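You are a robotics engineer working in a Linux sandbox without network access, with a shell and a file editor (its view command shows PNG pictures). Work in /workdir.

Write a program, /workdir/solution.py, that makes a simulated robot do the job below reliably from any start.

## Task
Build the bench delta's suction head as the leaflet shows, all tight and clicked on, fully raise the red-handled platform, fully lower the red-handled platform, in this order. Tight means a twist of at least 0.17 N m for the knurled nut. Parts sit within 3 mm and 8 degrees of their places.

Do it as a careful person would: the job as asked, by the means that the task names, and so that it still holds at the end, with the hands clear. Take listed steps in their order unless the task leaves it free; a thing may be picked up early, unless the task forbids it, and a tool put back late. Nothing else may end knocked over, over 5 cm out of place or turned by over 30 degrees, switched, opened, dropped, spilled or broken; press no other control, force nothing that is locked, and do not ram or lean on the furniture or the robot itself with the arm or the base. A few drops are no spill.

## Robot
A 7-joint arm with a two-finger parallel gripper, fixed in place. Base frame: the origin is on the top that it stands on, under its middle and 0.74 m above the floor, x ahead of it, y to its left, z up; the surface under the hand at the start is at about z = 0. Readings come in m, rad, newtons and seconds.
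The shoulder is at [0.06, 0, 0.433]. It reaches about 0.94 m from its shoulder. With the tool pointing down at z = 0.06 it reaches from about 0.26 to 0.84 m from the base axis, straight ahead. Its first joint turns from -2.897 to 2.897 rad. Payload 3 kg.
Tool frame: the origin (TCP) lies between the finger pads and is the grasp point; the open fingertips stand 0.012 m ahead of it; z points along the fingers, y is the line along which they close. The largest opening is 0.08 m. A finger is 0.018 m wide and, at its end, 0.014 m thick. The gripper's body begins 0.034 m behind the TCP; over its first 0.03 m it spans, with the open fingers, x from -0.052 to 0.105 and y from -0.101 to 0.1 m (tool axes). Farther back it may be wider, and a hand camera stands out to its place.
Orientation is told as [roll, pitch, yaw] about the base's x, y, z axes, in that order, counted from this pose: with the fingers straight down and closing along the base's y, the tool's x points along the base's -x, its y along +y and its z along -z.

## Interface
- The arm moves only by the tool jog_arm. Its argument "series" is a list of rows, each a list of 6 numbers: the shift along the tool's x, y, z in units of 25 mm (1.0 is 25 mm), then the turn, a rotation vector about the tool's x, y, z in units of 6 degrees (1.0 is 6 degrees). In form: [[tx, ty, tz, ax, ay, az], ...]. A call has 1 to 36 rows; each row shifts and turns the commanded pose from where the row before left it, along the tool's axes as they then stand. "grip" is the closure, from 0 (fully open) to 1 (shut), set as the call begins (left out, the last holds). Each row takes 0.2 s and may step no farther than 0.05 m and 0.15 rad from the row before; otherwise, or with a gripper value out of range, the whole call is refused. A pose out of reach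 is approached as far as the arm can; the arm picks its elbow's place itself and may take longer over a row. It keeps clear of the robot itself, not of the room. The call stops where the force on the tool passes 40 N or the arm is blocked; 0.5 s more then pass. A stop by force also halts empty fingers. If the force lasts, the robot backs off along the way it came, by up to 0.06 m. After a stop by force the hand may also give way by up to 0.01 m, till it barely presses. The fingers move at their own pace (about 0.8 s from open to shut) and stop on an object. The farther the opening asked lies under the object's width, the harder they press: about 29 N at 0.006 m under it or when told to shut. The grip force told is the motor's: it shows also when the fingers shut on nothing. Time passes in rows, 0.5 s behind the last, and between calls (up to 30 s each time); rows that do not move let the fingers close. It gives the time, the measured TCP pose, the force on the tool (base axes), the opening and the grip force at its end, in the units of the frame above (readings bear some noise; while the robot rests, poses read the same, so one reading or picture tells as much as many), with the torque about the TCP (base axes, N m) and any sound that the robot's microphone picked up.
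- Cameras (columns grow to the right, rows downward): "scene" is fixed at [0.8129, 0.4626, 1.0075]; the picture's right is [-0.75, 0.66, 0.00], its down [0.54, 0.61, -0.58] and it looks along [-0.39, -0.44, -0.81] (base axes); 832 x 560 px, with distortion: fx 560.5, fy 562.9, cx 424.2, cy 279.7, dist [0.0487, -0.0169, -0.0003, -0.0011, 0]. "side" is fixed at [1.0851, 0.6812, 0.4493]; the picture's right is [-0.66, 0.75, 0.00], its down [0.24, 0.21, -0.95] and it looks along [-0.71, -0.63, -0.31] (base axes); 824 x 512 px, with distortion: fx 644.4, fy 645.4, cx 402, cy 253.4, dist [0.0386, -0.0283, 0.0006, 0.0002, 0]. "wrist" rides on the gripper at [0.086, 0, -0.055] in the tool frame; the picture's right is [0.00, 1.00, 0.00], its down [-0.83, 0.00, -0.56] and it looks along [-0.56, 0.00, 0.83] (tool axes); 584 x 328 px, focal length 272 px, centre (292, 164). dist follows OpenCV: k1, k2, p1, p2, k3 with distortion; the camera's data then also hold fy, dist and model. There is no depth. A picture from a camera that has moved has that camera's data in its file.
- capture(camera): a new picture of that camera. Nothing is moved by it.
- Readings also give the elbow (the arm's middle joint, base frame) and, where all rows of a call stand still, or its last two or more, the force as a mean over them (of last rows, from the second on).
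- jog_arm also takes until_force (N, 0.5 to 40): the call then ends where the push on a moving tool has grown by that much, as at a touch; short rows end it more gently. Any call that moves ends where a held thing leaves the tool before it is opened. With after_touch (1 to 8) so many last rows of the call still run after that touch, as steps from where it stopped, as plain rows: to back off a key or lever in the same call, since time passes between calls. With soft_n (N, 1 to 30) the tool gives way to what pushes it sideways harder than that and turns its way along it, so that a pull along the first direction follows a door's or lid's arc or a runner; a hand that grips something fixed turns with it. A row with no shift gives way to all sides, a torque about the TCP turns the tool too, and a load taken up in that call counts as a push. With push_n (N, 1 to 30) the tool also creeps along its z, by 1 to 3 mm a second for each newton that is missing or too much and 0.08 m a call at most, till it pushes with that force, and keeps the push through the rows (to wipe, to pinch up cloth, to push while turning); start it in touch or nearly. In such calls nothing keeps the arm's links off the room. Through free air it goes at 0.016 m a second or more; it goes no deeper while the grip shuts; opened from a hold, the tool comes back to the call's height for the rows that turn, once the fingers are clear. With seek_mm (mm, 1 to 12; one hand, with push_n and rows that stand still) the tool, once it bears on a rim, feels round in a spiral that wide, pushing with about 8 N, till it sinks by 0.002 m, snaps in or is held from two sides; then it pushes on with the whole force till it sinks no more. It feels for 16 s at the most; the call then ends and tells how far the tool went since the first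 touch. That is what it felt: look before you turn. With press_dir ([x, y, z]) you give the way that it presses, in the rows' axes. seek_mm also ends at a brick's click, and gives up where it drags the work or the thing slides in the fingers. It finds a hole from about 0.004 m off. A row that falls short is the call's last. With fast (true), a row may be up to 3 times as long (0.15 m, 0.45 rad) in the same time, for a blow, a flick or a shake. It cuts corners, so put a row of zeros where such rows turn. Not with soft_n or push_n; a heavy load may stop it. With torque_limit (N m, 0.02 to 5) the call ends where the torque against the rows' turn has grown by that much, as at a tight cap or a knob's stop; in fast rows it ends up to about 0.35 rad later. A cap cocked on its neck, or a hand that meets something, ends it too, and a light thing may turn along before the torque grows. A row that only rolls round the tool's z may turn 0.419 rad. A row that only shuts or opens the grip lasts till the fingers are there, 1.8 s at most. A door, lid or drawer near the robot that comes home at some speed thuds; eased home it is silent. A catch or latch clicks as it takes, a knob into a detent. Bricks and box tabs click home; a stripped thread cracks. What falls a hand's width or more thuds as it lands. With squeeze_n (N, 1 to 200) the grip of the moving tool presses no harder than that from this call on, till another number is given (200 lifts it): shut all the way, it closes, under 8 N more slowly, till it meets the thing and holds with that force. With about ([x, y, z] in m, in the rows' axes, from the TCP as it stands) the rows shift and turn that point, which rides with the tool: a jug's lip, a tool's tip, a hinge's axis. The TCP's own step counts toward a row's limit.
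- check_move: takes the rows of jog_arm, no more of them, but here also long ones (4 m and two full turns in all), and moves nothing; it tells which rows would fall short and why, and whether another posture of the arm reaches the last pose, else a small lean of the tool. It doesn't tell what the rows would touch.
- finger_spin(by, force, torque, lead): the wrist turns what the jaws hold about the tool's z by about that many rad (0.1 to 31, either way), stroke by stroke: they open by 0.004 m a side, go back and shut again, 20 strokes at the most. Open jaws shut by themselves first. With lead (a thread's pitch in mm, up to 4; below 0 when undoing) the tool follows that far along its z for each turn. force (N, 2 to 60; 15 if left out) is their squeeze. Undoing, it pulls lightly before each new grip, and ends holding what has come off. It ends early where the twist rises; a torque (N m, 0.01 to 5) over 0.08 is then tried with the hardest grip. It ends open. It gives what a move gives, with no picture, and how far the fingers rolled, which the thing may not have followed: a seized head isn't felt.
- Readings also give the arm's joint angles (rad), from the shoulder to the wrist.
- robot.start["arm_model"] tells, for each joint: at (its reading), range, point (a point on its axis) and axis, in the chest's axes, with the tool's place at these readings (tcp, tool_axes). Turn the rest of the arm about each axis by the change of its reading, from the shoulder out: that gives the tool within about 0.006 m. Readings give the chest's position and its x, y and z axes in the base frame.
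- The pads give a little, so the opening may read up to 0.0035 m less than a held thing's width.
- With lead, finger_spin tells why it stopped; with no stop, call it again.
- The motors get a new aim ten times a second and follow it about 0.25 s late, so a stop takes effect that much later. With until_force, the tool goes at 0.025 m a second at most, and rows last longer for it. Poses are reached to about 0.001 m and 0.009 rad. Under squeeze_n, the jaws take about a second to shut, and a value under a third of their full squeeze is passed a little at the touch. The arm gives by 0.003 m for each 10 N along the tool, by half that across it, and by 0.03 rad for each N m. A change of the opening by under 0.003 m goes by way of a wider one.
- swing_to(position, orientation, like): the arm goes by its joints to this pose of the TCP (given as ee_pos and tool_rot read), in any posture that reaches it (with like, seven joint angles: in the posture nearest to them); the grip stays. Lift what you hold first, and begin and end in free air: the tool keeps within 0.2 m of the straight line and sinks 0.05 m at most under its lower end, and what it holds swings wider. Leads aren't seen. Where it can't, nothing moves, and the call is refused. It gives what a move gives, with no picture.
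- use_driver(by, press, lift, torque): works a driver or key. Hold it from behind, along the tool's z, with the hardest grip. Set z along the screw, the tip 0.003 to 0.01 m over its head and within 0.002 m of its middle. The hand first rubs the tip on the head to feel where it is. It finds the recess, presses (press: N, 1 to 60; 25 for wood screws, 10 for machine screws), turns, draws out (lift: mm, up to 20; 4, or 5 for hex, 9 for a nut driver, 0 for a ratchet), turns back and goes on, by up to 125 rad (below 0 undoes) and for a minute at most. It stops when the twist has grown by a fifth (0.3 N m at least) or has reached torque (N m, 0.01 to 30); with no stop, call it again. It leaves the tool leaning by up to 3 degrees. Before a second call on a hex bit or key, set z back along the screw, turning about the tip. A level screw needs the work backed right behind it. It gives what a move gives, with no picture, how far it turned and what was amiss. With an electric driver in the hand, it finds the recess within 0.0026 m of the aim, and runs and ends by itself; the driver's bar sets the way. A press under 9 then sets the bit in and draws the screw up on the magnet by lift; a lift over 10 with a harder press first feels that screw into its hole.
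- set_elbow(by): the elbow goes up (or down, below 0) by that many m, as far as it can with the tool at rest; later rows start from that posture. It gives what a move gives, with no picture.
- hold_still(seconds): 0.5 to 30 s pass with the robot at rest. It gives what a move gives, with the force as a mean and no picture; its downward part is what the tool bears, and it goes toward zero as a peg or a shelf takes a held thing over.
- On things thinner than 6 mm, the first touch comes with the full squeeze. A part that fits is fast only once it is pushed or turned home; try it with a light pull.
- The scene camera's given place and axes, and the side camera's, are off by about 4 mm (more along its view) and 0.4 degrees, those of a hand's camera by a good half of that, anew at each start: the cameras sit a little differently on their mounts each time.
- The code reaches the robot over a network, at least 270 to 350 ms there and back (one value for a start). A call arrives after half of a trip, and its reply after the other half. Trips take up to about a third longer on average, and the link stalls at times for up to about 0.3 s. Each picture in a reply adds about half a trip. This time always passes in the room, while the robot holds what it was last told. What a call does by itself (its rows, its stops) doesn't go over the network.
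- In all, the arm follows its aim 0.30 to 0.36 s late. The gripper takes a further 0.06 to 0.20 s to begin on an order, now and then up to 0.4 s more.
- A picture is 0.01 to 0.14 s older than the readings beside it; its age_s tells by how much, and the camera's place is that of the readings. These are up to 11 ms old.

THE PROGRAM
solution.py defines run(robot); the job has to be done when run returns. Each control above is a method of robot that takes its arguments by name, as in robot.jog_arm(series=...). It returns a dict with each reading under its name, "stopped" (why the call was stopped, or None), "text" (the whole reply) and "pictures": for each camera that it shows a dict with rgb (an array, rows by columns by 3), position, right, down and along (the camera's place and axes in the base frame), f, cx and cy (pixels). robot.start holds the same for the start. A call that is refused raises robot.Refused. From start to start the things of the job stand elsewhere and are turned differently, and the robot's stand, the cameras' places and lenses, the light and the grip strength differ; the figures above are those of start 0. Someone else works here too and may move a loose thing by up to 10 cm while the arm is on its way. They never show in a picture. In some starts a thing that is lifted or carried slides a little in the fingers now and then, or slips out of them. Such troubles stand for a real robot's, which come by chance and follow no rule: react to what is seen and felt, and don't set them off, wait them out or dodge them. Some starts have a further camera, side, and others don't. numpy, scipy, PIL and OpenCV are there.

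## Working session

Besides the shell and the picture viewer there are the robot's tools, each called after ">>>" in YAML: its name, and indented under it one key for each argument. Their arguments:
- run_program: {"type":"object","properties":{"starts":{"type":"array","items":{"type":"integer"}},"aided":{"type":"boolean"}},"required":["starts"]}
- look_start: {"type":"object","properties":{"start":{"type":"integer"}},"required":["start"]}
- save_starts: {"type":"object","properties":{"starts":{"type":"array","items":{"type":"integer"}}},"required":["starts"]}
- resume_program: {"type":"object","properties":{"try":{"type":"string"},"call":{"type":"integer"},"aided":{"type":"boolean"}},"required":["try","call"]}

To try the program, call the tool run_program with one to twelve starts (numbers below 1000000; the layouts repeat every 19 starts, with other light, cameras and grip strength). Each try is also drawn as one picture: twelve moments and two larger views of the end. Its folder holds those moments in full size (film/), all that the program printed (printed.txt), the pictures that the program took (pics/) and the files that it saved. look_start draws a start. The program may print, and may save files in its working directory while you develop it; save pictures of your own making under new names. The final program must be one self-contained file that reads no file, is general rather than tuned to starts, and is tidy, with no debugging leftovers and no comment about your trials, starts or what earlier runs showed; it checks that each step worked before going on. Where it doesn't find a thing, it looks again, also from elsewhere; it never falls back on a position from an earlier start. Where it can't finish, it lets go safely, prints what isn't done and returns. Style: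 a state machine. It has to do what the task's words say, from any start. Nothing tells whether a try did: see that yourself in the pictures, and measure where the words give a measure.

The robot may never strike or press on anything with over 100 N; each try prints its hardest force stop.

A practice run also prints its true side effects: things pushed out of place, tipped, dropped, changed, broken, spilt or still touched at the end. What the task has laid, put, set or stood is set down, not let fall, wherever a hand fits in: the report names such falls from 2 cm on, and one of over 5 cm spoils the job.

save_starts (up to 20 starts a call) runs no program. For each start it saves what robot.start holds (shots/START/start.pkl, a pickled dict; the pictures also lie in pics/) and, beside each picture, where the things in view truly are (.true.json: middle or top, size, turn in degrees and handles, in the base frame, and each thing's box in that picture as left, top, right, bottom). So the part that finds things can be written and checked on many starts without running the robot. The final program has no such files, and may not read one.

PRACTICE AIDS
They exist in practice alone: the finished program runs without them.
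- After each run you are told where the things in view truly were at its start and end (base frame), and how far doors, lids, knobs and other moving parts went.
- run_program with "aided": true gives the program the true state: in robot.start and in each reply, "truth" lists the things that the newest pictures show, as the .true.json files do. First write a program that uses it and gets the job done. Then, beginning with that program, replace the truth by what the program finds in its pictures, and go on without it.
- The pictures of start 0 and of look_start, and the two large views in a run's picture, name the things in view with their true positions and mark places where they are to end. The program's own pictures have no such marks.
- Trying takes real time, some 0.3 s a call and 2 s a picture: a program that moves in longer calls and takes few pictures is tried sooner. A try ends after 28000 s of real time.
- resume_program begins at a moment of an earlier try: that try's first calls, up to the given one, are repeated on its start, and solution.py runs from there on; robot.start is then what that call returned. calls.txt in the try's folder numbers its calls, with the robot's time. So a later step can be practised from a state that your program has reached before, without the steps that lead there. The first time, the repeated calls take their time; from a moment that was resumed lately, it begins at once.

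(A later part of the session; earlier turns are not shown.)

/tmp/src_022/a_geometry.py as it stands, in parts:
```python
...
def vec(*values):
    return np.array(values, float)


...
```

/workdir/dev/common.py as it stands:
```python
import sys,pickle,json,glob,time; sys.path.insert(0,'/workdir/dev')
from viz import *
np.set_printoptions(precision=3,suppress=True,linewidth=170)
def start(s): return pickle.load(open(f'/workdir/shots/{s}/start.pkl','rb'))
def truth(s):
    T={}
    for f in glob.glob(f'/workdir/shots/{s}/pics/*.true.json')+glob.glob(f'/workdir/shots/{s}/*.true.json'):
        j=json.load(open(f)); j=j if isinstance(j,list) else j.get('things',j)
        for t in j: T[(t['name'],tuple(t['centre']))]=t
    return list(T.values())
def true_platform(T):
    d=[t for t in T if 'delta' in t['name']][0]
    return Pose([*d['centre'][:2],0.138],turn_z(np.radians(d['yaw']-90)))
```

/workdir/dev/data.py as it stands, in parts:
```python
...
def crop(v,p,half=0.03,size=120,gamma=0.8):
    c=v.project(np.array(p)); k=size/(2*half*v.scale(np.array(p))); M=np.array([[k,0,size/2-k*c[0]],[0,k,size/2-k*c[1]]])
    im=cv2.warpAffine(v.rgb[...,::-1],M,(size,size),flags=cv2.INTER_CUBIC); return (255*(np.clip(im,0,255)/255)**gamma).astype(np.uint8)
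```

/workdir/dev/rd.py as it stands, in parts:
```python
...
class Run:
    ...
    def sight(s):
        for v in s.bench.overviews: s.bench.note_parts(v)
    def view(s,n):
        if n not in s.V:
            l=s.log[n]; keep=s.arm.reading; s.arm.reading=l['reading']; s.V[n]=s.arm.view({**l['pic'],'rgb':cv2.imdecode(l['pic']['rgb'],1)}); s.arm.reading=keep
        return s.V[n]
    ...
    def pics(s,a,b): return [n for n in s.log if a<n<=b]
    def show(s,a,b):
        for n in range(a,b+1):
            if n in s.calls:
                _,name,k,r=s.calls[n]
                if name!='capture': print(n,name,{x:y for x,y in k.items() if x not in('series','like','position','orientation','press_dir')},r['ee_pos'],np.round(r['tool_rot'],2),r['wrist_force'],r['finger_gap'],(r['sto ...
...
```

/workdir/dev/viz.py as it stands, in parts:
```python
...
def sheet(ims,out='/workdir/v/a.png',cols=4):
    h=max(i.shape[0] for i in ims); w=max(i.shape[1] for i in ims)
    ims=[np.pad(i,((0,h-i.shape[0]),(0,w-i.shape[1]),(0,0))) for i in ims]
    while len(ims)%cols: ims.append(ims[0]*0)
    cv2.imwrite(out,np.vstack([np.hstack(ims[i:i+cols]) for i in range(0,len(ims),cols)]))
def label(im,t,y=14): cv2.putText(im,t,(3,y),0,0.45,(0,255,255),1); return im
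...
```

>>> run_program:
  starts: [23,24,25,28,30,34,35,37]
  aided: true

```text
start 23: the program ran to its end; ended at 134 s after 52 calls; force stops 0; side effects: none; picture: runs/023_start23/film.png
truly, at the start (base frame, m): bench delta middle [0.36, -0.085, 0.035], turned 90.0 degrees; star gasket middle [0.427, -0.354, 0.023], turned 83.0 degrees; star manifold middle [0.293, -0.337, 0.026], turned 83.0 degrees; brass filter middle [0.516, -0.018, 0.007], turned -55.0 degrees; brass filter middle [0.568, 0.023, 0.007], turned -166.0 degrees; brass filter middle [0.523, 0.101, 0.007], turned 127.0 degrees; blue ejector middle [0.541, 0.152, 0.007], turned -7.0 degrees; knurled nut middle [0.477, 0.199, 0.015], turned -97.0 degrees; knurled nut middle [0.5, 0.32, 0.007], turned 36.0 degrees; knurled nut middle [0.378, 0.166, 0.015], turned 78.0 degrees; knurled nut middle [0.258, 0.214, 0.015], turned 104.0 degrees; small suction cup middle [0.363, 0.309, 0.014], turned 172.0 degrees; small suction cup middle [0.183, 0.208, 0.014], turned 173.0 degrees; small suction cup middle [0.402, 0.219, 0.022], turned 114.0 degrees; white muffler middle [0.54, 0.256, 0.011], turned 5.0 degrees; red-handled platform middle [0.373, -0.085, 0.137], slid to 0.0001 (shut 0.0, open 0.06)
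truly, at the end (base frame, m): bench delta middle [0.36, -0.085, 0.035], turned 90.0 degrees; star gasket middle [0.427, -0.354, 0.023], turned 83.0 degrees; star manifold middle [0.293, -0.337, 0.026], turned 83.0 degrees; brass filter middle [0.516, -0.018, 0.007], turned -55.0 degrees; brass filter middle [0.568, 0.023, 0.007], turned -166.0 degrees; brass filter middle [0.523, 0.101, 0.007], turned 127.0 degrees; blue ejector middle [0.541, 0.152, 0.007], turned -7.0 degrees; knurled nut middle [0.477, 0.199, 0.015], turned -97.0 degrees; knurled nut middle [0.5, 0.32, 0.007], turned 36.0 degrees; knurled nut middle [0.378, 0.166, 0.015], turned 78.0 degrees; knurled nut middle [0.258, 0.214, 0.015], turned 104.0 degrees; small suction cup middle [0.363, 0.309, 0.014], turned 172.0 degrees; small suction cup middle [0.386, -0.04, 0.201], turned -157.0 degrees; small suction cup middle [0.402, 0.219, 0.022], turned 114.0 degrees; white muffler middle [0.54, 0.256, 0.011], turned 5.0 degrees; red-handled platform middle [0.373, -0.085, 0.137], slid to 0.0 (shut 0.0, open 0.06)
truly, parts that move: red-handled platform slides from 0 (shut) to 60 (open) mm: 0.1 at the start, 0 to 0.1 on the way, 0 at the end
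rt 184 Not done: raise the platform, lower the platform

start 24: the program ran to its end; ended at 321 s after 115 calls; force stops 0; side effects: none; picture: runs/023_start24/film.png
truly, at the start (base frame, m): bench delta middle [0.456, 0.053, 0.035], turned 135.0 degrees; star gasket middle [0.712, -0.051, 0.023], turned 144.0 degrees; star manifold middle [0.633, -0.16, 0.026], turned 144.0 degrees; brass filter middle [0.22, 0.355, 0.007], turned 40.0 degrees; brass filter middle [0.225, 0.124, 0.008], turned -49.0 degrees; brass filter middle [0.21, 0.46, 0.007], turned 78.0 degrees; blue ejector middle [0.392, 0.398, 0.007], turned 152.0 degrees; knurled nut middle [0.502, 0.264, 0.007], turned -19.0 degrees; knurled nut middle [0.312, 0.152, 0.015], turned 68.0 degrees; knurled nut middle [0.317, 0.335, 0.015], turned -76.0 degrees; knurled nut middle [0.42, 0.354, 0.007], turned -166.0 degrees; small suction cup middle [0.355, 0.221, 0.022], turned -1.0 degrees; small suction cup middle [0.243, 0.248, 0.022], turned 128.0 degrees; small suction cup middle [0.24, 0.369, 0.013], turned -136.0 degrees; white muffler middle [0.201, 0.288, 0.019], turned -38.0 degrees; red-handled platform middle [0.465, 0.063, 0.137], slid to 0.0001 (shut 0.0, open 0.06)
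truly, at the end (base frame, m): bench delta middle [0.456, 0.053, 0.035], turned 135.0 degrees; star gasket middle [0.712, -0.051, 0.023], turned 144.0 degrees; star manifold middle [0.633, -0.16, 0.026], turned 144.0 degrees; brass filter middle [0.219, 0.355, 0.007], turned 40.0 degrees; brass filter middle [0.442, 0.104, 0.145], turned -37.0 degrees; brass filter middle [0.21, 0.46, 0.007], turned 78.0 degrees; blue ejector middle [0.392, 0.398, 0.007], turned 152.0 degrees; knurled nut middle [0.502, 0.264, 0.007], turned -19.0 degrees; knurled nut middle [0.312, 0.152, 0.015], turned 68.0 degrees; knurled nut middle [0.317, 0.335, 0.015], turned -76.0 degrees; knurled nut middle [0.42, 0.354, 0.007], turned -166.0 degrees; small suction cup middle [0.355, 0.221, 0.022], turned -1.0 degrees; small suction cup middle [0.243, 0.248, 0.022], turned 128.0 degrees; small suction cup middle [0.091, 0.377, 0.013], turned 69.0 degrees; white muffler middle [0.201, 0.288, 0.019], turned -38.0 degrees; red-handled platform middle [0.465, 0.063, 0.137], slid to 0.0001 (shut 0.0, open 0.06)
truly, parts that move: red-handled platform slides from 0 (shut) to 60 (open) mm: 0.1 at the start, 0.1 to 0.1 on the way, 0.1 at the end
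rt 379 Not done: mount a cup, raise the platform, lower the platform

start 25: the program ran to its end; ended at 194 s after 67 calls; force stops 0; side effects: none; picture: runs/023_start25/film.png
truly, at the start (base frame, m): bench delta middle [0.45, 0.366, 0.035], turned 79.0 degrees; star gasket middle [0.692, 0.396, 0.023], turned 174.0 degrees; star manifold middle [0.763, 0.246, 0.014], turned -133.0 degrees; brass filter middle [0.036, 0.359, 0.007], turned -178.0 degrees; brass filter middle [0.187, 0.474, 0.007], turned 114.0 degrees; brass filter middle [0.029, 0.395, 0.007], turned -165.0 degrees; blue ejector middle [0.25, 0.365, 0.015], turned 102.0 degrees; knurled nut middle [0.185, 0.233, 0.015], turned -103.0 degrees; knurled nut middle [0.258, 0.304, 0.015], turned -17.0 degrees; knurled nut middle [0.273, 0.466, 0.011], turned 123.0 degrees; knurled nut middle [0.129, 0.455, 0.015], turned -130.0 degrees; small suction cup middle [0.136, 0.266, 0.022], turned 113.0 degrees; small suction cup middle [0.203, 0.418, 0.022], turned -60.0 degrees; small suction cup middle [0.035, 0.267, 0.014], turned 138.0 degrees; white muffler middle [0.233, 0.196, 0.008], turned 5.0 degrees; red-handled platform middle [0.463, 0.363, 0.137], slid to 0.0004 (shut 0.0, open 0.06)
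truly, at the end (base frame, m): bench delta middle [0.45, 0.366, 0.035], turned 79.0 degrees; star gasket middle [0.692, 0.396, 0.023], turned 174.0 degrees; star manifold middle [0.763, 0.246, 0.014], turned -133.0 degrees; brass filter middle [0.036, 0.359, 0.007], turned -178.0 degrees; brass filter middle [0.187, 0.474, 0.007], turned 114.0 degrees; brass filter middle [0.029, 0.395, 0.007], turned -165.0 degrees; blue ejector middle [0.249, 0.364, 0.015], turned 102.0 degrees; knurled nut middle [0.184, 0.232, 0.015], turned -103.0 degrees; knurled nut middle [0.257, 0.303, 0.015], turned -17.0 degrees; knurled nut middle [0.274, 0.469, 0.011], turned 130.0 degrees; knurled nut middle [0.128, 0.454, 0.015], turned -130.0 degrees; small suction cup middle [0.135, 0.265, 0.022], turned 113.0 degrees; small suction cup middle [0.202, 0.417, 0.022], turned -60.0 degrees; small suction cup middle [0.035, 0.267, 0.014], turned 138.0 degrees; white muffler middle [0.233, 0.196, 0.008], turned 5.0 degrees; red-handled platform middle [0.463, 0.363, 0.137], slid to 0.0004 (shut 0.0, open 0.06)
truly, parts that move: red-handled platform slides from 0 (shut) to 60 (open) mm: 0.4 at the start, 0.4 to 0.4 on the way, 0.4 at the end
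rt 233 Not done: mount a nut, mount a muffler, raise the platform, lower the platform

start 28: the program ran to its end; ended at 69 s after 26 calls; force stops 0; side effects: none; picture: runs/023_start28/film.png
truly, at the start (base frame, m): bench delta middle [0.26, -0.185, 0.035], turned 90.0 degrees; star gasket middle [0.327, -0.431, 0.023], turned 103.0 degrees; star manifold middle [0.195, -0.461, 0.026], turned 103.0 degrees; brass filter middle [0.284, 0.203, 0.007], turned -8.0 degrees; brass filter middle [0.454, -0.192, 0.007], turned -3.0 degrees; brass filter middle [0.354, 0.144, 0.015], turned 0.0 degrees; blue ejector middle [0.416, 0.077, 0.015], turned -104.0 degrees; knurled nut middle [0.154, 0.235, 0.007], turned 94.0 degrees; knurled nut middle [0.478, 0.011, 0.007], turned -11.0 degrees; knurled nut middle [0.441, -0.134, 0.007], turned 33.0 degrees; knurled nut middle [0.282, 0.099, 0.015], turned -177.0 degrees; small suction cup middle [0.24, 0.124, 0.022], turned -5.0 degrees; small suction cup middle [0.259, 0.023, 0.022], turned -87.0 degrees; small suction cup middle [0.317, 0.027, 0.022], turned 37.0 degrees; white muffler middle [0.391, 0.246, 0.011], turned -138.0 degrees; red-handled platform middle [0.273, -0.185, 0.137], slid to 0.0001 (shut 0.0, open 0.06)
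truly, at the end (base frame, m): bench delta middle [0.26, -0.185, 0.035], turned 90.0 degrees; star gasket middle [0.327, -0.431, 0.023], turned 103.0 degrees; star manifold middle [0.195, -0.461, 0.026], turned 103.0 degrees; brass filter middle [0.284, 0.203, 0.007], turned -8.0 degrees; brass filter middle [0.454, -0.192, 0.007], turned -3.0 degrees; brass filter middle [0.354, 0.144, 0.015], turned 0.0 degrees; blue ejector middle [0.416, 0.077, 0.015], turned -104.0 degrees; knurled nut middle [0.154, 0.235, 0.007], turned 94.0 degrees; knurled nut middle [0.478, 0.011, 0.007], turned -11.0 degrees; knurled nut middle [0.441, -0.134, 0.007], turned 33.0 degrees; knurled nut middle [0.282, 0.099, 0.015], turned -177.0 degrees; small suction cup middle [0.24, 0.124, 0.022], turned -5.0 degrees; small suction cup middle [0.259, 0.023, 0.022], turned -87.0 degrees; small suction cup middle [0.317, 0.027, 0.022], turned 37.0 degrees; white muffler middle [0.391, 0.246, 0.011], turned -138.0 degrees; red-handled platform middle [0.273, -0.185, 0.137], slid to 0.0001 (shut 0.0, open 0.06)
truly, parts that move: red-handled platform slides from 0 (shut) to 60 (open) mm: 0.1 at the start, 0.1 to 0.1 on the way, 0.1 at the end
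rt 114 Not done: mount a nut, raise the platform, lower the platform

start 30: the program ran to its end; ended at 303 s after 113 calls; force stops 0; side effects: none; picture: runs/023_start30/film.png
truly, at the start (base frame, m): bench delta middle [0.527, -0.017, 0.035], turned 135.0 degrees; star gasket middle [0.758, -0.146, 0.023], turned 139.0 degrees; star manifold middle [0.699, -0.297, 0.014], turned -47.0 degrees; brass filter middle [0.244, 0.271, 0.007], turned -21.0 degrees; brass filter middle [0.634, 0.128, 0.007], turned 171.0 degrees; brass filter middle [0.363, 0.37, 0.007], turned 38.0 degrees; blue ejector middle [0.56, 0.163, 0.007], turned -141.0 degrees; knurled nut middle [0.478, 0.26, 0.011], turned -146.0 degrees; knurled nut middle [0.27, 0.346, 0.007], turned 88.0 degrees; knurled nut middle [0.533, 0.238, 0.007], turned -71.0 degrees; knurled nut middle [0.221, 0.206, 0.007], turned 30.0 degrees; small suction cup middle [0.163, 0.197, 0.014], turned -59.0 degrees; small suction cup middle [0.303, 0.109, 0.022], turned 5.0 degrees; small suction cup middle [0.433, 0.354, 0.014], turned 74.0 degrees; white muffler middle [0.385, 0.124, 0.019], turned -100.0 degrees; red-handled platform middle [0.536, -0.008, 0.137], slid to 0.0001 (shut 0.0, open 0.06)
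truly, at the end (base frame, m): bench delta middle [0.527, -0.017, 0.035], turned 135.0 degrees; star gasket middle [0.758, -0.146, 0.023], turned 139.0 degrees; star manifold middle [0.699, -0.297, 0.014], turned -47.0 degrees; brass filter middle [0.244, 0.271, 0.007], turned -21.0 degrees; brass filter middle [0.634, 0.128, 0.007], turned 171.0 degrees; brass filter middle [0.363, 0.37, 0.007], turned 38.0 degrees; blue ejector middle [0.56, 0.163, 0.007], turned -141.0 degrees; knurled nut middle [0.513, 0.033, 0.183], turned -156.0 degrees; knurled nut middle [0.27, 0.346, 0.007], turned 88.0 degrees; knurled nut middle [0.533, 0.238, 0.007], turned -71.0 degrees; knurled nut middle [0.221, 0.206, 0.007], turned 30.0 degrees; small suction cup middle [0.163, 0.197, 0.014], turned -59.0 degrees; small suction cup middle [0.303, 0.109, 0.022], turned 5.0 degrees; small suction cup middle [0.433, 0.354, 0.014], turned 74.0 degrees; white muffler middle [0.385, 0.124, 0.019], turned -100.0 degrees; red-handled platform middle [0.536, -0.008, 0.137], slid to 0.0 (shut 0.0, open 0.06)
truly, parts that move: red-handled platform slides from 0 (shut) to 60 (open) mm: 0.1 at the start, -0 to 0.1 on the way, 0 at the end
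rt 345 Not done: mount a cup, raise the platform, lower the platform

start 34: the program ran to its end; ended at 125 s after 42 calls; force stops 0; side effects: none; picture: runs/023_start34/film.png
truly, at the start (base frame, m): bench delta middle [0.31, -0.185, 0.035], turned 90.0 degrees; star gasket middle [0.378, -0.452, 0.023], turned 96.0 degrees; star manifold middle [0.26, -0.542, 0.014], turned 8.0 degrees; brass filter middle [0.431, 0.045, 0.015], turned -22.0 degrees; brass filter middle [0.172, 0.142, 0.007], turned 13.0 degrees; brass filter middle [0.189, 0.238, 0.007], turned 161.0 degrees; blue ejector middle [0.364, 0.166, 0.015], turned 3.0 degrees; knurled nut middle [0.504, 0.079, 0.007], turned 79.0 degrees; knurled nut middle [0.507, 0.175, 0.007], turned -179.0 degrees; knurled nut middle [0.493, 0.017, 0.007], turned 134.0 degrees; knurled nut middle [0.277, 0.155, 0.015], turned 86.0 degrees; small suction cup middle [0.296, 0.018, 0.022], turned -158.0 degrees; small suction cup middle [0.371, 0.031, 0.022], turned -164.0 degrees; small suction cup middle [0.463, -0.097, 0.014], turned 105.0 degrees; white muffler middle [0.432, 0.207, 0.011], turned 97.0 degrees; red-handled platform middle [0.323, -0.185, 0.137], slid to 0.0001 (shut 0.0, open 0.06)
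truly, at the end (base frame, m): bench delta middle [0.31, -0.185, 0.035], turned 90.0 degrees; star gasket middle [0.378, -0.452, 0.023], turned 96.0 degrees; star manifold middle [0.26, -0.542, 0.014], turned 8.0 degrees; brass filter middle [0.431, 0.045, 0.015], turned -22.0 degrees; brass filter middle [0.172, 0.142, 0.007], turned 13.0 degrees; brass filter middle [0.189, 0.238, 0.007], turned 161.0 degrees; blue ejector middle [0.364, 0.166, 0.015], turned 3.0 degrees; knurled nut middle [0.504, 0.079, 0.007], turned 79.0 degrees; knurled nut middle [0.507, 0.175, 0.007], turned -179.0 degrees; knurled nut middle [0.493, 0.017, 0.007], turned 134.0 degrees; knurled nut middle [0.277, 0.155, 0.015], turned 86.0 degrees; small suction cup middle [0.296, 0.018, 0.022], turned -158.0 degrees; small suction cup middle [0.371, 0.031, 0.022], turned -164.0 degrees; small suction cup middle [0.463, -0.097, 0.014], turned 105.0 degrees; white muffler middle [0.432, 0.207, 0.011], turned 97.0 degrees; red-handled platform middle [0.323, -0.185, 0.137], slid to 0.0001 (shut 0.0, open 0.06)
truly, parts that move: red-handled platform slides from 0 (shut) to 60 (open) mm: 0.1 at the start, 0.1 to 0.1 on the way, 0.1 at the end
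rt 167 Not done: mount a filter, raise the platform, lower the platform

start 35: the program ran to its end; ended at 201 s after 81 calls; force stops 0; side effects: none; picture: runs/023_start35/film.png
truly, at the start (base frame, m): bench delta middle [0.456, 0.053, 0.035], turned 135.0 degrees; star gasket middle [0.703, -0.093, 0.023], turned 135.0 degrees; star manifold middle [0.607, -0.188, 0.026], turned 135.0 degrees; brass filter middle [0.255, 0.415, 0.007], turned -80.0 degrees; brass filter middle [0.39, 0.335, 0.015], turned 101.0 degrees; brass filter middle [0.196, 0.167, 0.011], turned -140.0 degrees; blue ejector middle [0.445, 0.348, 0.007], turned 46.0 degrees; knurled nut middle [0.51, 0.223, 0.007], turned -144.0 degrees; knurled nut middle [0.3, 0.247, 0.015], turned 31.0 degrees; knurled nut middle [0.32, 0.344, 0.015], turned -84.0 degrees; knurled nut middle [0.355, 0.263, 0.015], turned -151.0 degrees; small suction cup middle [0.225, 0.321, 0.022], turned 50.0 degrees; small suction cup middle [0.138, 0.377, 0.014], turned 73.0 degrees; small suction cup middle [0.176, 0.271, 0.022], turned -49.0 degrees; white muffler middle [0.349, 0.393, 0.011], turned 30.0 degrees; red-handled platform middle [0.465, 0.063, 0.137], slid to 0.0001 (shut 0.0, open 0.06)
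truly, at the end (base frame, m): bench delta middle [0.456, 0.053, 0.035], turned 135.0 degrees; star gasket middle [0.703, -0.093, 0.023], turned 135.0 degrees; star manifold middle [0.607, -0.188, 0.026], turned 135.0 degrees; brass filter middle [0.255, 0.415, 0.007], turned -80.0 degrees; brass filter middle [0.39, 0.335, 0.015], turned 101.0 degrees; brass filter middle [0.443, 0.104, 0.145], turned -44.0 degrees; blue ejector middle [0.445, 0.348, 0.007], turned 46.0 degrees; knurled nut middle [0.51, 0.223, 0.007], turned -144.0 degrees; knurled nut middle [0.3, 0.247, 0.015], turned 31.0 degrees; knurled nut middle [0.32, 0.344, 0.015], turned -84.0 degrees; knurled nut middle [0.355, 0.263, 0.015], turned -151.0 degrees; small suction cup middle [0.225, 0.321, 0.022], turned 50.0 degrees; small suction cup middle [0.138, 0.377, 0.014], turned 73.0 degrees; small suction cup middle [0.176, 0.271, 0.022], turned -49.0 degrees; white muffler middle [0.349, 0.393, 0.011], turned 30.0 degrees; red-handled platform middle [0.465, 0.063, 0.137], slid to 0.0 (shut 0.0, open 0.06)
truly, parts that move: red-handled platform slides from 0 (shut) to 60 (open) mm: 0.1 at the start, 0 to 0.1 on the way, 0 at the end
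rt 237 Not done: raise the platform, lower the platform

start 37: the program ran to its end; ended at 201 s after 79 calls; force stops 0; side effects: none; picture: runs/023_start37/film.png
truly, at the start (base frame, m): bench delta middle [0.36, -0.185, 0.035], turned 90.0 degrees; star gasket middle [0.43, -0.474, 0.023], turned 85.0 degrees; star manifold middle [0.296, -0.461, 0.026], turned 85.0 degrees; brass filter middle [0.374, 0.08, 0.015], turned -146.0 degrees; brass filter middle [0.412, 0.085, 0.015], turned 136.0 degrees; brass filter middle [0.55, 0.042, 0.007], turned 78.0 degrees; blue ejector middle [0.369, 0.12, 0.015], turned 84.0 degrees; knurled nut middle [0.491, 0.18, 0.01], turned 168.0 degrees; knurled nut middle [0.558, 0.091, 0.007], turned -154.0 degrees; knurled nut middle [0.519, -0.158, 0.007], turned 102.0 degrees; knurled nut middle [0.533, -0.099, 0.007], turned -124.0 degrees; small suction cup middle [0.415, 0.257, 0.014], turned -141.0 degrees; small suction cup middle [0.528, 0.238, 0.014], turned -104.0 degrees; small suction cup middle [0.334, 0.234, 0.014], turned 148.0 degrees; white muffler middle [0.436, 0.132, 0.019], turned 21.0 degrees; red-handled platform middle [0.373, -0.185, 0.137], slid to 0.0001 (shut 0.0, open 0.06)
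truly, at the end (base frame, m): bench delta middle [0.36, -0.185, 0.035], turned 90.0 degrees; star gasket middle [0.43, -0.474, 0.023], turned 85.0 degrees; star manifold middle [0.296, -0.461, 0.026], turned 85.0 degrees; brass filter middle [0.374, 0.08, 0.015], turned -146.0 degrees; brass filter middle [0.412, 0.085, 0.015], turned 136.0 degrees; brass filter middle [0.55, 0.042, 0.007], turned 78.0 degrees; blue ejector middle [0.369, 0.12, 0.015], turned 84.0 degrees; knurled nut middle [0.386, -0.14, 0.183], turned 94.0 degrees; knurled nut middle [0.558, 0.091, 0.007], turned -154.0 degrees; knurled nut middle [0.519, -0.158, 0.007], turned 102.0 degrees; knurled nut middle [0.533, -0.099, 0.007], turned -124.0 degrees; small suction cup middle [0.415, 0.257, 0.014], turned -141.0 degrees; small suction cup middle [0.528, 0.238, 0.014], turned -104.0 degrees; small suction cup middle [0.334, 0.234, 0.014], turned 148.0 degrees; white muffler middle [0.436, 0.132, 0.019], turned 21.0 degrees; red-handled platform middle [0.373, -0.185, 0.137], slid to 0.0001 (shut 0.0, open 0.06)
truly, parts that move: red-handled platform slides from 0 (shut) to 60 (open) mm: 0.1 at the start, 0 to 0.1 on the way, 0.1 at the end
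rt 241 Not done: raise the platform, lower the platform
```

```bash
cd /workdir; for n in 24 25 28 30 34; do echo "== $n"; sed -n '/>> FETCH/,$p' runs/023_start$n/log.txt | grep -v "^platform\|mount sunk" | sed 's/array//g' | cut -c1-170 | head -52; done
```

```text
== 24
>> FETCH [('filter', 0)] t 72.2 call 25
examine filter 1 [(0.56, ([0.2249, 0.1245, 0.0115]), 23)]
examine filter 2 [(0.6, ([0.2251, 0.1245, 0.008 ]), 90)]
examine filter 3 [(0.58, ([0.2251, 0.1244, 0.0079]), 90)]
examine filter 4 [(0.58, ([0.225 , 0.1242, 0.0079]), 89)]
>> PICK [('filter', 0)] t 102.3 call 34
hover 0.48 [0.  0.2 0. ] lean 30 opening 0.012 tips 0.001
>> SET_DOWN [('filter', 0)] t 129.0 call 46
in hand [0.41 0.35] [(([-0.1,  0.1, -0.1]), 0.1), (([-0.2,  0.1,  0.1]), 2.4)]
set down [0.09 0.37 0.  ] left 0.0052 lean 35 tilt 150
>> FETCH [('filter', 0)] t 157.1 call 55
examine filter 1 [(0.95, ([0.0859, 0.3693, 0.0041]), 0)]
examine filter 2 [(0.93, ([0.0859, 0.369 , 0.0064]), 0)]
>> PICK [('filter', 0)] t 169.8 call 60
hover 0.92 [-0.2 -0.6  0. ] lean 0 opening 0.012 tips 0.0014
>> MOUNT [('filter', 0)] t 191.8 call 70
in hand [0.86 0.82] [(([ 0.7, -0.1,  0.2]), 0.4), (([ 0.7, -0.1,  0.1]), 1.5)]
>> CHECK [('filter', 0)] t 213.3 call 77
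>> FETCH [('cup', 1)] t 213.3 call 77
examine cup 1 [(0.56, ([0.2399, 0.3684, 0.0123]), 84)]
examine cup 2 [(0.65, ([0.2399, 0.3687, 0.0122]), 85)]
examine cup 3 [(0.6, ([0.2399, 0.3686, 0.0124]), 84)]
examine cup 4 [(0.62, ([0.2401, 0.3685, 0.0129]), 84)]
>> PICK [('cup', 1)] t 238.9 call 85
hover 0.56 [-0.1 -0.5  0. ] lean 0 opening 0.012 tips 0.0081
>> SET_DOWN [('cup', 1)] t 261.4 call 95
in hand [0.28 0.22] [(([-0.3, -0.5, -0.2]), 0.0), (([ 0.2, -0.2, -1.2]), 3.4)]
set down [0.09 0.38 0.  ] left 0.0026 lean 20 tilt 89
>> FETCH [('cup', 1)] t 285.8 call 104
examine cup 1 [(0.41, ([0.0893, 0.3753, 0.0222]), 0)]
examine cup 2 [(0.59, ([0.0908, 0.3772, 0.0122]), 82)]
examine cup 3 [(0.31, ([0.0958, 0.3734, 0.0158]), 36)]
>> FETCH [('cup', 1)] t 305.0 call 111
examine cup 1 [(0.07, ([0.2473, 0.3238, 0.0159]), 29)]
>> FETCH [('cup', 1)] t 310.3 call 113
>> SEARCH [('cup', 1)] t 310.3 call 113
>> GIVE_UP [('cup', 1)] t 310.3 call 113
>> PARK [('cup', 1)] t 310.3 call 113
Not done: mount a cup, raise the platform, lower the platform
== 25
>> FETCH [('nut', 0)] t 64.6 call 22
examine nut 1 [(0.64, ([0.2719, 0.4647, 0.0176]), 49)]
examine nut 2 [(0.65, ([0.2729, 0.4662, 0.0112]), 44)]
examine nut 3 [(0.62, ([0.2725, 0.4661, 0.0107]), 45)]
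examine nut 4 [(0.68, ([0.2726, 0.4662, 0.0106]), 45)]
>> PICK [('nut', 0)] t 93.8 call 32
hover 0.68 [0.2 0.1 0. ] lean 20 opening 0.012 tips 0.0087
PICK: the fingers did not close on the nut
>> FETCH [('nut', 0)] t 119.3 call 42
examine nut 1 [(0.55, ([0.2754, 0.4701, 0.018 ]), 51)]
examine nut 2 [(0.45, ([0.2752, 0.4688, 0.0111]), 84)]
examine nut 3 [(0.46, ([0.2768, 0.4714, 0.0115]), 37)]
examine nut 4 [(0.45, ([0.2738, 0.4693, 0.0102]), 89)]
>> FETCH [('nut', 0)] t 149.3 call 54
examine nut 1 [(0.38, ([0.264 , 0.3809, 0.0115]), 86)]
>> FETCH [('nut', 0)] t 160.8 call 57
examine nut 1 [(0.43, ([0.4197, 0.3963, 0.0115]), 80)]
examine nut 2 [(0.29, ([0.4291, 0.4151, 0.0141]), 90)]
>> FETCH [('nut', 0)] t 175.9 call 63
examine nut 1 [(0.21, ([0.1781, 0.4293, 0.0179]), 51)]
>> FETCH [('nut', 0)] t 183.4 call 65
>> SEARCH [('nut', 0)] t 183.4 call 65
>> GIVE_UP [('nut', 0)] t 183.4 call 65
>> PARK [('nut', 0)] t 183.4 call 65
Not done: mount a nut, mount a muffler, raise the platform, lower the platform
== 28
>> FETCH [('nut', 0)] t 62.6 call 24
>> SEARCH [('nut', 0)] t 62.6 call 24
>> GIVE_UP [('nut', 0)] t 62.6 call 24
>> PARK [('nut', 0)] t 62.6 call 24
Not done: mount a nut, raise the platform, lower the platform
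== 30
>> FETCH [('nut', 0)] t 68.5 call 24
examine nut 1 [(0.65, ([0.4772, 0.2599, 0.0114]), 47)]
examine nut 2 [(0.62, ([0.4774, 0.26  , 0.0105]), 48)]
examine nut 3 [(0.67, ([0.4773, 0.2601, 0.0105]), 46)]
examine nut 4 [(0.68, ([0.4775, 0.2599, 0.0101]), 45)]
>> PICK [('nut', 0)] t 94.5 call 32
hover 0.65 [ 0.5 -0.4  0. ] lean 25 opening 0.012 tips 0.0087
>> SET_DOWN [('nut', 0)] t 119.1 call 42
in hand [0.31 0.36] [(([ 0.2, -0.1,  0.1]), 0.1), (([-1.4, -0. ,  1. ]), 8.4)]
set down [0.29 0.46 0.  ] left 0.0045 lean 10 tilt 2
>> FETCH [('nut', 0)] t 139.1 call 51
examine nut 1 [(0.96, ([0.2892, 0.4592, 0.0055]), 15)]
examine nut 2 [(0.86, ([0.2885, 0.4577, 0.0062]), 0)]
>> PICK [('nut', 0)] t 148.6 call 56
hover 0.72 [-0.2 -0.   0. ] lean 0 opening 0.012 tips 0.0032
>> MOUNT [('nut', 0)] t 170.9 call 66
in hand [0.73 0.67] [(([-0.2, -0. , -0.3]), 0.3), (([-0.1, -0. , -0.4]), 0.7)]
>> CHECK [('nut', 0)] t 188.9 call 75
>> FETCH [('cup', 1)] t 188.9 call 75
examine cup 1 [(0.81, ([0.1627, 0.2021, 0.0166]), 24)]
examine cup 2 [(0.74, ([0.1622, 0.1975, 0.0136]), 0)]
>> PICK [('cup', 1)] t 197.5 call 79
hover 0.02 [-0.   1.1  0. ] lean 20 opening 0.012 tips 0.0129
PICK: the cup is no longer where it was
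>> FETCH [('cup', 1)] t 212.8 call 83
examine cup 1 [(0.8, ([0.1629, 0.2021, 0.0167]), 24)]
examine cup 2 [(0.74, ([0.1622, 0.1975, 0.0138]), 0)]
>> PICK [('cup', 1)] t 227.8 call 88
hover 0.02 [-0.4  0.4  0. ] lean 20 opening 0.012 tips 0.0129
PICK: the cup is no longer where it was
>> FETCH [('cup', 1)] t 242.6 call 92
examine cup 1 [(0.04, ([0.3485, 0.2403, 0.0237]), 33)]
>> FETCH [('cup', 1)] t 253.4 call 96
examine cup 1 [(0.08, ([0.4638, 0.2108, 0.0159]), 35)]
>> FETCH [('cup', 1)] t 257.8 call 98
examine cup 1 [(0.81, ([0.1625, 0.2021, 0.0165]), 24)]
examine cup 2 [(0.75, ([0.1622, 0.1974, 0.0138]), 0)]
>> PICK [('cup', 1)] t 268.3 call 102
hover 0.03 [-0.5  0.1  0. ] lean 20 opening 0.012 tips 0.0129
PICK: the cup is no longer where it was
>> FETCH [('cup', 1)] t 282.7 call 106
examine cup 1 [(0.38, ([0.4829, 0.0264, 0.0135]), 82)]
>> FETCH [('cup', 1)] t 295.2 call 111
>> SEARCH [('cup', 1)] t 295.2 call 111
>> GIVE_UP [('cup', 1)] t 295.2 call 111
>> PARK [('cup', 1)] t 295.2 call 111
Not done: mount a cup, raise the platform, lower the platform
== 34
>> FETCH [('filter', 0)] t 68.0 call 25
examine filter 1 [(0.93, ([0.1718, 0.1419, 0.0037]), 0)]
examine filter 2 [(0.75, ([0.172 , 0.1414, 0.006 ]), 0)]
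>> PICK [('filter', 0)] t 91.2 call 33
hover 0.92 [-0.3  0.2  0. ] lean 25 opening 0.012 tips 0.0054
PICK: the hand met something on its way down
>> FETCH [('filter', 0)] t 116.5 call 39
>> FETCH [('filter', 0)] t 119.6 call 40
>> SEARCH [('filter', 0)] t 119.6 call 40
>> GIVE_UP [('filter', 0)] t 119.6 call 40
>> PARK [('filter', 0)] t 119.6 call 40
Not done: mount a filter, raise the platform, lower the platform
```

```bash
cd /workdir; python - <<'E'
import sys; sys.path.insert(0,'/workdir/dev')
from rd import *
from data import crop
r=Run('023_start34'); r.show(33,41); print([ (c[0],c[3]['text'][-500:]) for c in r.d['calls'] if c[0]==39][0][1]); print(r.calls[39][2])
r=Run('023_start25'); r.show(32,42)
ims=[]
for k in r.pics(22,54): ims.append(label(crop(r.view(k),vec(.274,.467,.011),0.035,250,0.7),str(k)))
r=Run('023_start24'); 
for k in r.pics(77,95): ims.append(label(crop(r.view(k),vec(.24,.369,.013),0.035,250,0.6),str(k)))
for k in r.pics(104,111): ims.append(label(crop(r.view(k),vec(.091,.377,.013),0.035,250,0.6),str(k)))
sheet(ims,cols=6)
r=Run('023_start28'); r.sight(); print([(round(d,1),p) for d,k,p in r.bench.sighted if k=='nut'][:8]); print([v.eye for v in r.bench.overviews])
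E
```

```text
34 swing_to {} [0.0641, 0.4179, 0.3406] [-0.2   1.45 -0.76] [0.5, -0.6, 0.5] 0.0801  
35 swing_to {} [0.1721, 0.1407, 0.5199] [ 0.    0.44 -0.  ] [0.5, -0.3, 0.3] 0.0801  
36 jog_arm {'grip': 0.63375} [0.1719, 0.1409, 0.5199] [ 0.    0.44 -0.  ] [0.6, -0.1, 0.5] 0.0287  
37 jog_arm {'until_force': 6} [0.1722, 0.142, 0.3158] [ 0.    0.44 -0.  ] [-0.2, 0.0, 0.6] 0.0287  
39 jog_arm {'until_force': 5} [0.1721, 0.1419, 0.3147] [ 0.    0.44 -0.  ] [0.3, -0.3, 0.1] 0.0287  
40 jog_arm {'until_force': 15} [0.1719, 0.1414, 0.363] [ 0.    0.44 -0.  ] [0.0, 0.3, 0.1] 0.0287  
41 jog_arm {'grip': 0.49124999999999996} [0.1719, 0.1414, 0.3631] [ 0.    0.44 -0.  ] [0.2, -0.7, -0.1] 0.0409  
t: [0.0, 0.436, -0.004]
wrist_force: [0.3, -0.3, 0.1]
torque: [0.0, 0.01, -0.02]
finger_gap: 0.0287
grip_force: 0.0
joint angles: [-1.574, 1.602, 1.916, 3.033, -0.794, 1.677, 1.506]
elbow: [0.136, -0.3185, 0.4499]
out of reach, approached as far as the arm can: row 1 (row 1: the arm would meet the robot's body; short by 0.007 m and 0.0 rad)
joints allow a turn about the tool's z of: [0.524, 0.0]
chest position: [0.0001, -0.0, 0.433]
chest axes: [[1.0, 0.0, 0.0], [0.0, 1.0, 0.0], [0.0, 0.0, 1.0]]
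{'series': [[-0.1297703178061736, -0.00037387597094654953, 0.27995324072197664, 0.00044825211870330663, 8.814864309844347e-05, -0.000961696926166225], [-0.12977286437338698, -0.0003738038788838857, 0.27995206036119924, 0.00044825211870330663, 8.814864309844347e-05, -0.000961696926166225], [-0.12977541093694903, -0.00037373209869019636, 0.2799508799735382, 0.00044825211870330663, 8.814864309844347e-05, -0.000961696926166225], [-0.1297779574968281, -0.00037366063036637937, 0.2799496995590077, 0.00044825211870330663, 8.814864309844347e-05, -0.000961696926166225], [-0.12978050405299255, -0.00037358947391331627, 0.279948519117623, 0.00044825211870330663, 8.814864309844347e-05, -0.000961696926166225], [-0.12978305060541065, -0.0003735186293318968, 0.2799473386493983, 0.00044825211870330663, 8.814864309844347e-05, -0.000961696926166225], [-0.12978559715405083, -0.0003734480966229995, 0.2799461581543485, 0.00044825211870330663, 8.814864309844347e-05, -0.000961696926166225], [-0.12978814369888142, -0.00037337787578750023, 0.2799449776324882, 0.00044825211870330663, 8.814864309844347e-05, -0.000961696926166225], [-0.12979069023987072, -0.0003733079668262749, 0.2799437970838321, 0.00044825211870330663, 8.814864309844347e-05, -0.000961696926166225], [-0.1297932367769871, -0.00037323836974019074, 0.2799426165083949, 0.00044825211870330663, 8.814864309844347e-05, -0.000961696926166225], [-0.12979578331019892, -0.0003731690845301128, 0.27994143590619125, 0.00044825211870330663, 8.814864309844347e-05, -0.000961696926166225], [-0.12979832983947448, -0.00037310011119690256, 0.2799402552772358, 0.00044825211870330663, 8.814864309844347e-05, -0.000961696926166225], [-0.12980087636478216, -0.00037303144974141676, 0.27993907462154327, 0.00044825211870330663, 8.814864309844347e-05, -0.000961696926166225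], [-0.1298034228860903, -0.0003729631001645085, 0.27993789393912827, 0.00044825211870330663, 8.814864309844347e-05, -0.000961696926166225], [-0.12980596940336725, -0.0003728950624670318, 0.27993671323000563, 0.00044825211870330663, 8.814864309844347e-05, -0.000961696926166225], [-0.12980851591658132, -0.0003728273366498259, 0.2799355324941899, 0.00044825211870330663, 8.814864309844347e-05, -0.000961696926166225], [-0.1298110624257009, -0.00037275992271373887, 0.27993435173169573, 0.00044825211870330663, 8.814864309844347e-05, -0.000961696926166225], [-0.12981360893069432, -0.000372692820659602, 0.2799331709425379, 0.00044825211870330663, 8.814864309844347e-05, -0.000961696926166225], [-0.1298161554315299, -0.0003726260304882549, 0.279931990126731, 0.00044825211870330663, 8.814864309844347e-05, -0.000961696926166225], [-0.12981870192817602, -0.0003725595522005261, 0.2799308092842897, 0.00044825211870330663, 8.814864309844347e-05, -0.000961696926166225], [-0.12982124842060097, -0.00037249338579724403, 0.2799296284152288, 0.00044825211870330663, 8.814864309844347e-05, -0.000961696926166225], [-0.12982379490877316, -0.00037242753127922606, 0.2799284475195629, 0.00044825211870330663, 8.814864309844347e-05, -0.000961696926166225], [-0.12982634139266092, -0.00037236198864729476, 0.2799272665973066, 0.00044825211870330663, 8.814864309844347e-05, -0.000961696926166225], [-0.12982888787223257, -0.00037229675790226513, 0.2799260856484748, 0.00044825211870330663, 8.814864309844347e-05, -0.000961696926166225], [-0.12983143434745648, -0.00037223183904494593, 0.27992490467308195, 0.00044825211870330663, 8.814864309844347e-05, -0.000961696926166225], [-0.12983398081830097, -0.0003721672320761463, 0.2799237236711429, 0.00044825211870330663, 8.814864309844347e-05, -0.000961696926166225],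 [-0.12983652728473444, -0.0003721029369966664, 0.2799225426426722, 0.00044825211870330663, 8.814864309844347e-05, -0.000961696926166225], [-0.12983907374672513, -0.00037203895380731014, 0.2799213615876846, 0.00044825211870330663, 8.814864309844347e-05, -0.000961696926166225], [-0.1298416202042415, -0.00037197528250886686, 0.2799201805061947, 0.00044825211870330663, 8.814864309844347e-05, -0.000961696926166225], [-0.1298441666572518, -0.00037191192310213433, 0.27991899939821735, 0.00044825211870330663, 8.814864309844347e-05, -0.000961696926166225], [-0.12984671310572446, -0.00037184887558789633, 0.2799178182637671, 0.00044825211870330663, 8.814864309844347e-05, -0.000961696926166225], [-0.12984925954962775, -0.00037178613996693434, 0.2799166371028587, 0.00044825211870330663, 8.814864309844347e-05, -0.000961696926166225], [-0.12985180598893006, -0.00037172371624003453, 0.2799154559155067, 0.00044825211870330663, 8.814864309844347e-05, -0.000961696926166225], [-0.12985435242359974, -0.00037166160440796727, 0.2799142747017259, 0.00044825211870330663, 8.814864309844347e-05, -0.000961696926166225], [-0.1298568988536051, -0.0003715998044715081, 0.27991309346153104, 0.00044825211870330663, 8.814864309844347e-05, -0.000961696926166225], [-0.1298594452789145, -0.00037153831643142667, 0.2799119121949367, 0.00044825211870330663, 8.814864309844347e-05, -0.000961696926166225]], 'until_force': 5}
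33 swing_to {} [0.2734, 0.4666, 0.073] [-0.    0.34  2.28] [0.5, 0.4, 0.9] 0.0801  
34 jog_arm {'grip': 0.5621026336845822} [0.2734, 0.4666, 0.0729] [0.   0.34 2.28] [0.4, 1.0, 0.0] 0.035  
36 jog_arm {'until_force': 5} [0.2723, 0.4665, 0.0398] [0.   0.34 2.28] [-0.4, 0.2, -0.6] 0.035  
37 jog_arm {} [0.2727, 0.4668, 0.0398] [0.   0.34 2.28] [-0.5, 1.1, 0.5] 0.035  
38 jog_arm {} [0.2728, 0.4669, 0.0407] [0.   0.35 2.28] [0.3, 0.3, 0.8] 0.035  
39 jog_arm {} [0.2743, 0.4666, 0.0396] [0.   0.34 2.28] [0.2, 0.6, 0.6] 0.035  
40 jog_arm {'until_force': 4} [0.2738, 0.4665, 0.0235] [0.   0.34 2.28] [-0.6, 0.1, -0.2] 0.035  
41 jog_arm {'grip': 1.0} [0.2743, 0.467, 0.024] [-0.    0.34  2.28] [1.9, 1.1, 1.0] 0.0123  
42 jog_arm {'grip': 0.5621026336845822} [0.2735, 0.4664, 0.0228] [-0.    0.34  2.28] [0.7, 1.0, -0.3] 0.0346  
[(0.0, array([0.1538, 0.235 , 0.012 ])), (0.1, array([0.281 , 0.0993, 0.012 ])), (0.2, array([ 0.4416, -0.1336,  0.012 ])), (0.2, array([0.4785, 0.011 , 0.012 ])), (0.6, array([ 0.1415, -0.4765,  0.012 ])), (1.1, array([-0.2996, -0.253 ,  0.012 ])), (1.2, array([0.3914, 0.2482, 0.012 ])), (1.5, array([0.2577, 0.0056, 0.012 ]))]
[array([ 0.2919, -0.0703,  0.4311]), array([0.1835, 0.2084, 0.4312]), array([ 0.1036, -0.4992,  0.431 ]), array([ 0.068 , -0.2887,  0.4308]), array([ 0.2681, -0.436 ,  0.431 ]), array([0.2839, 0.0924, 0.4309])]
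```

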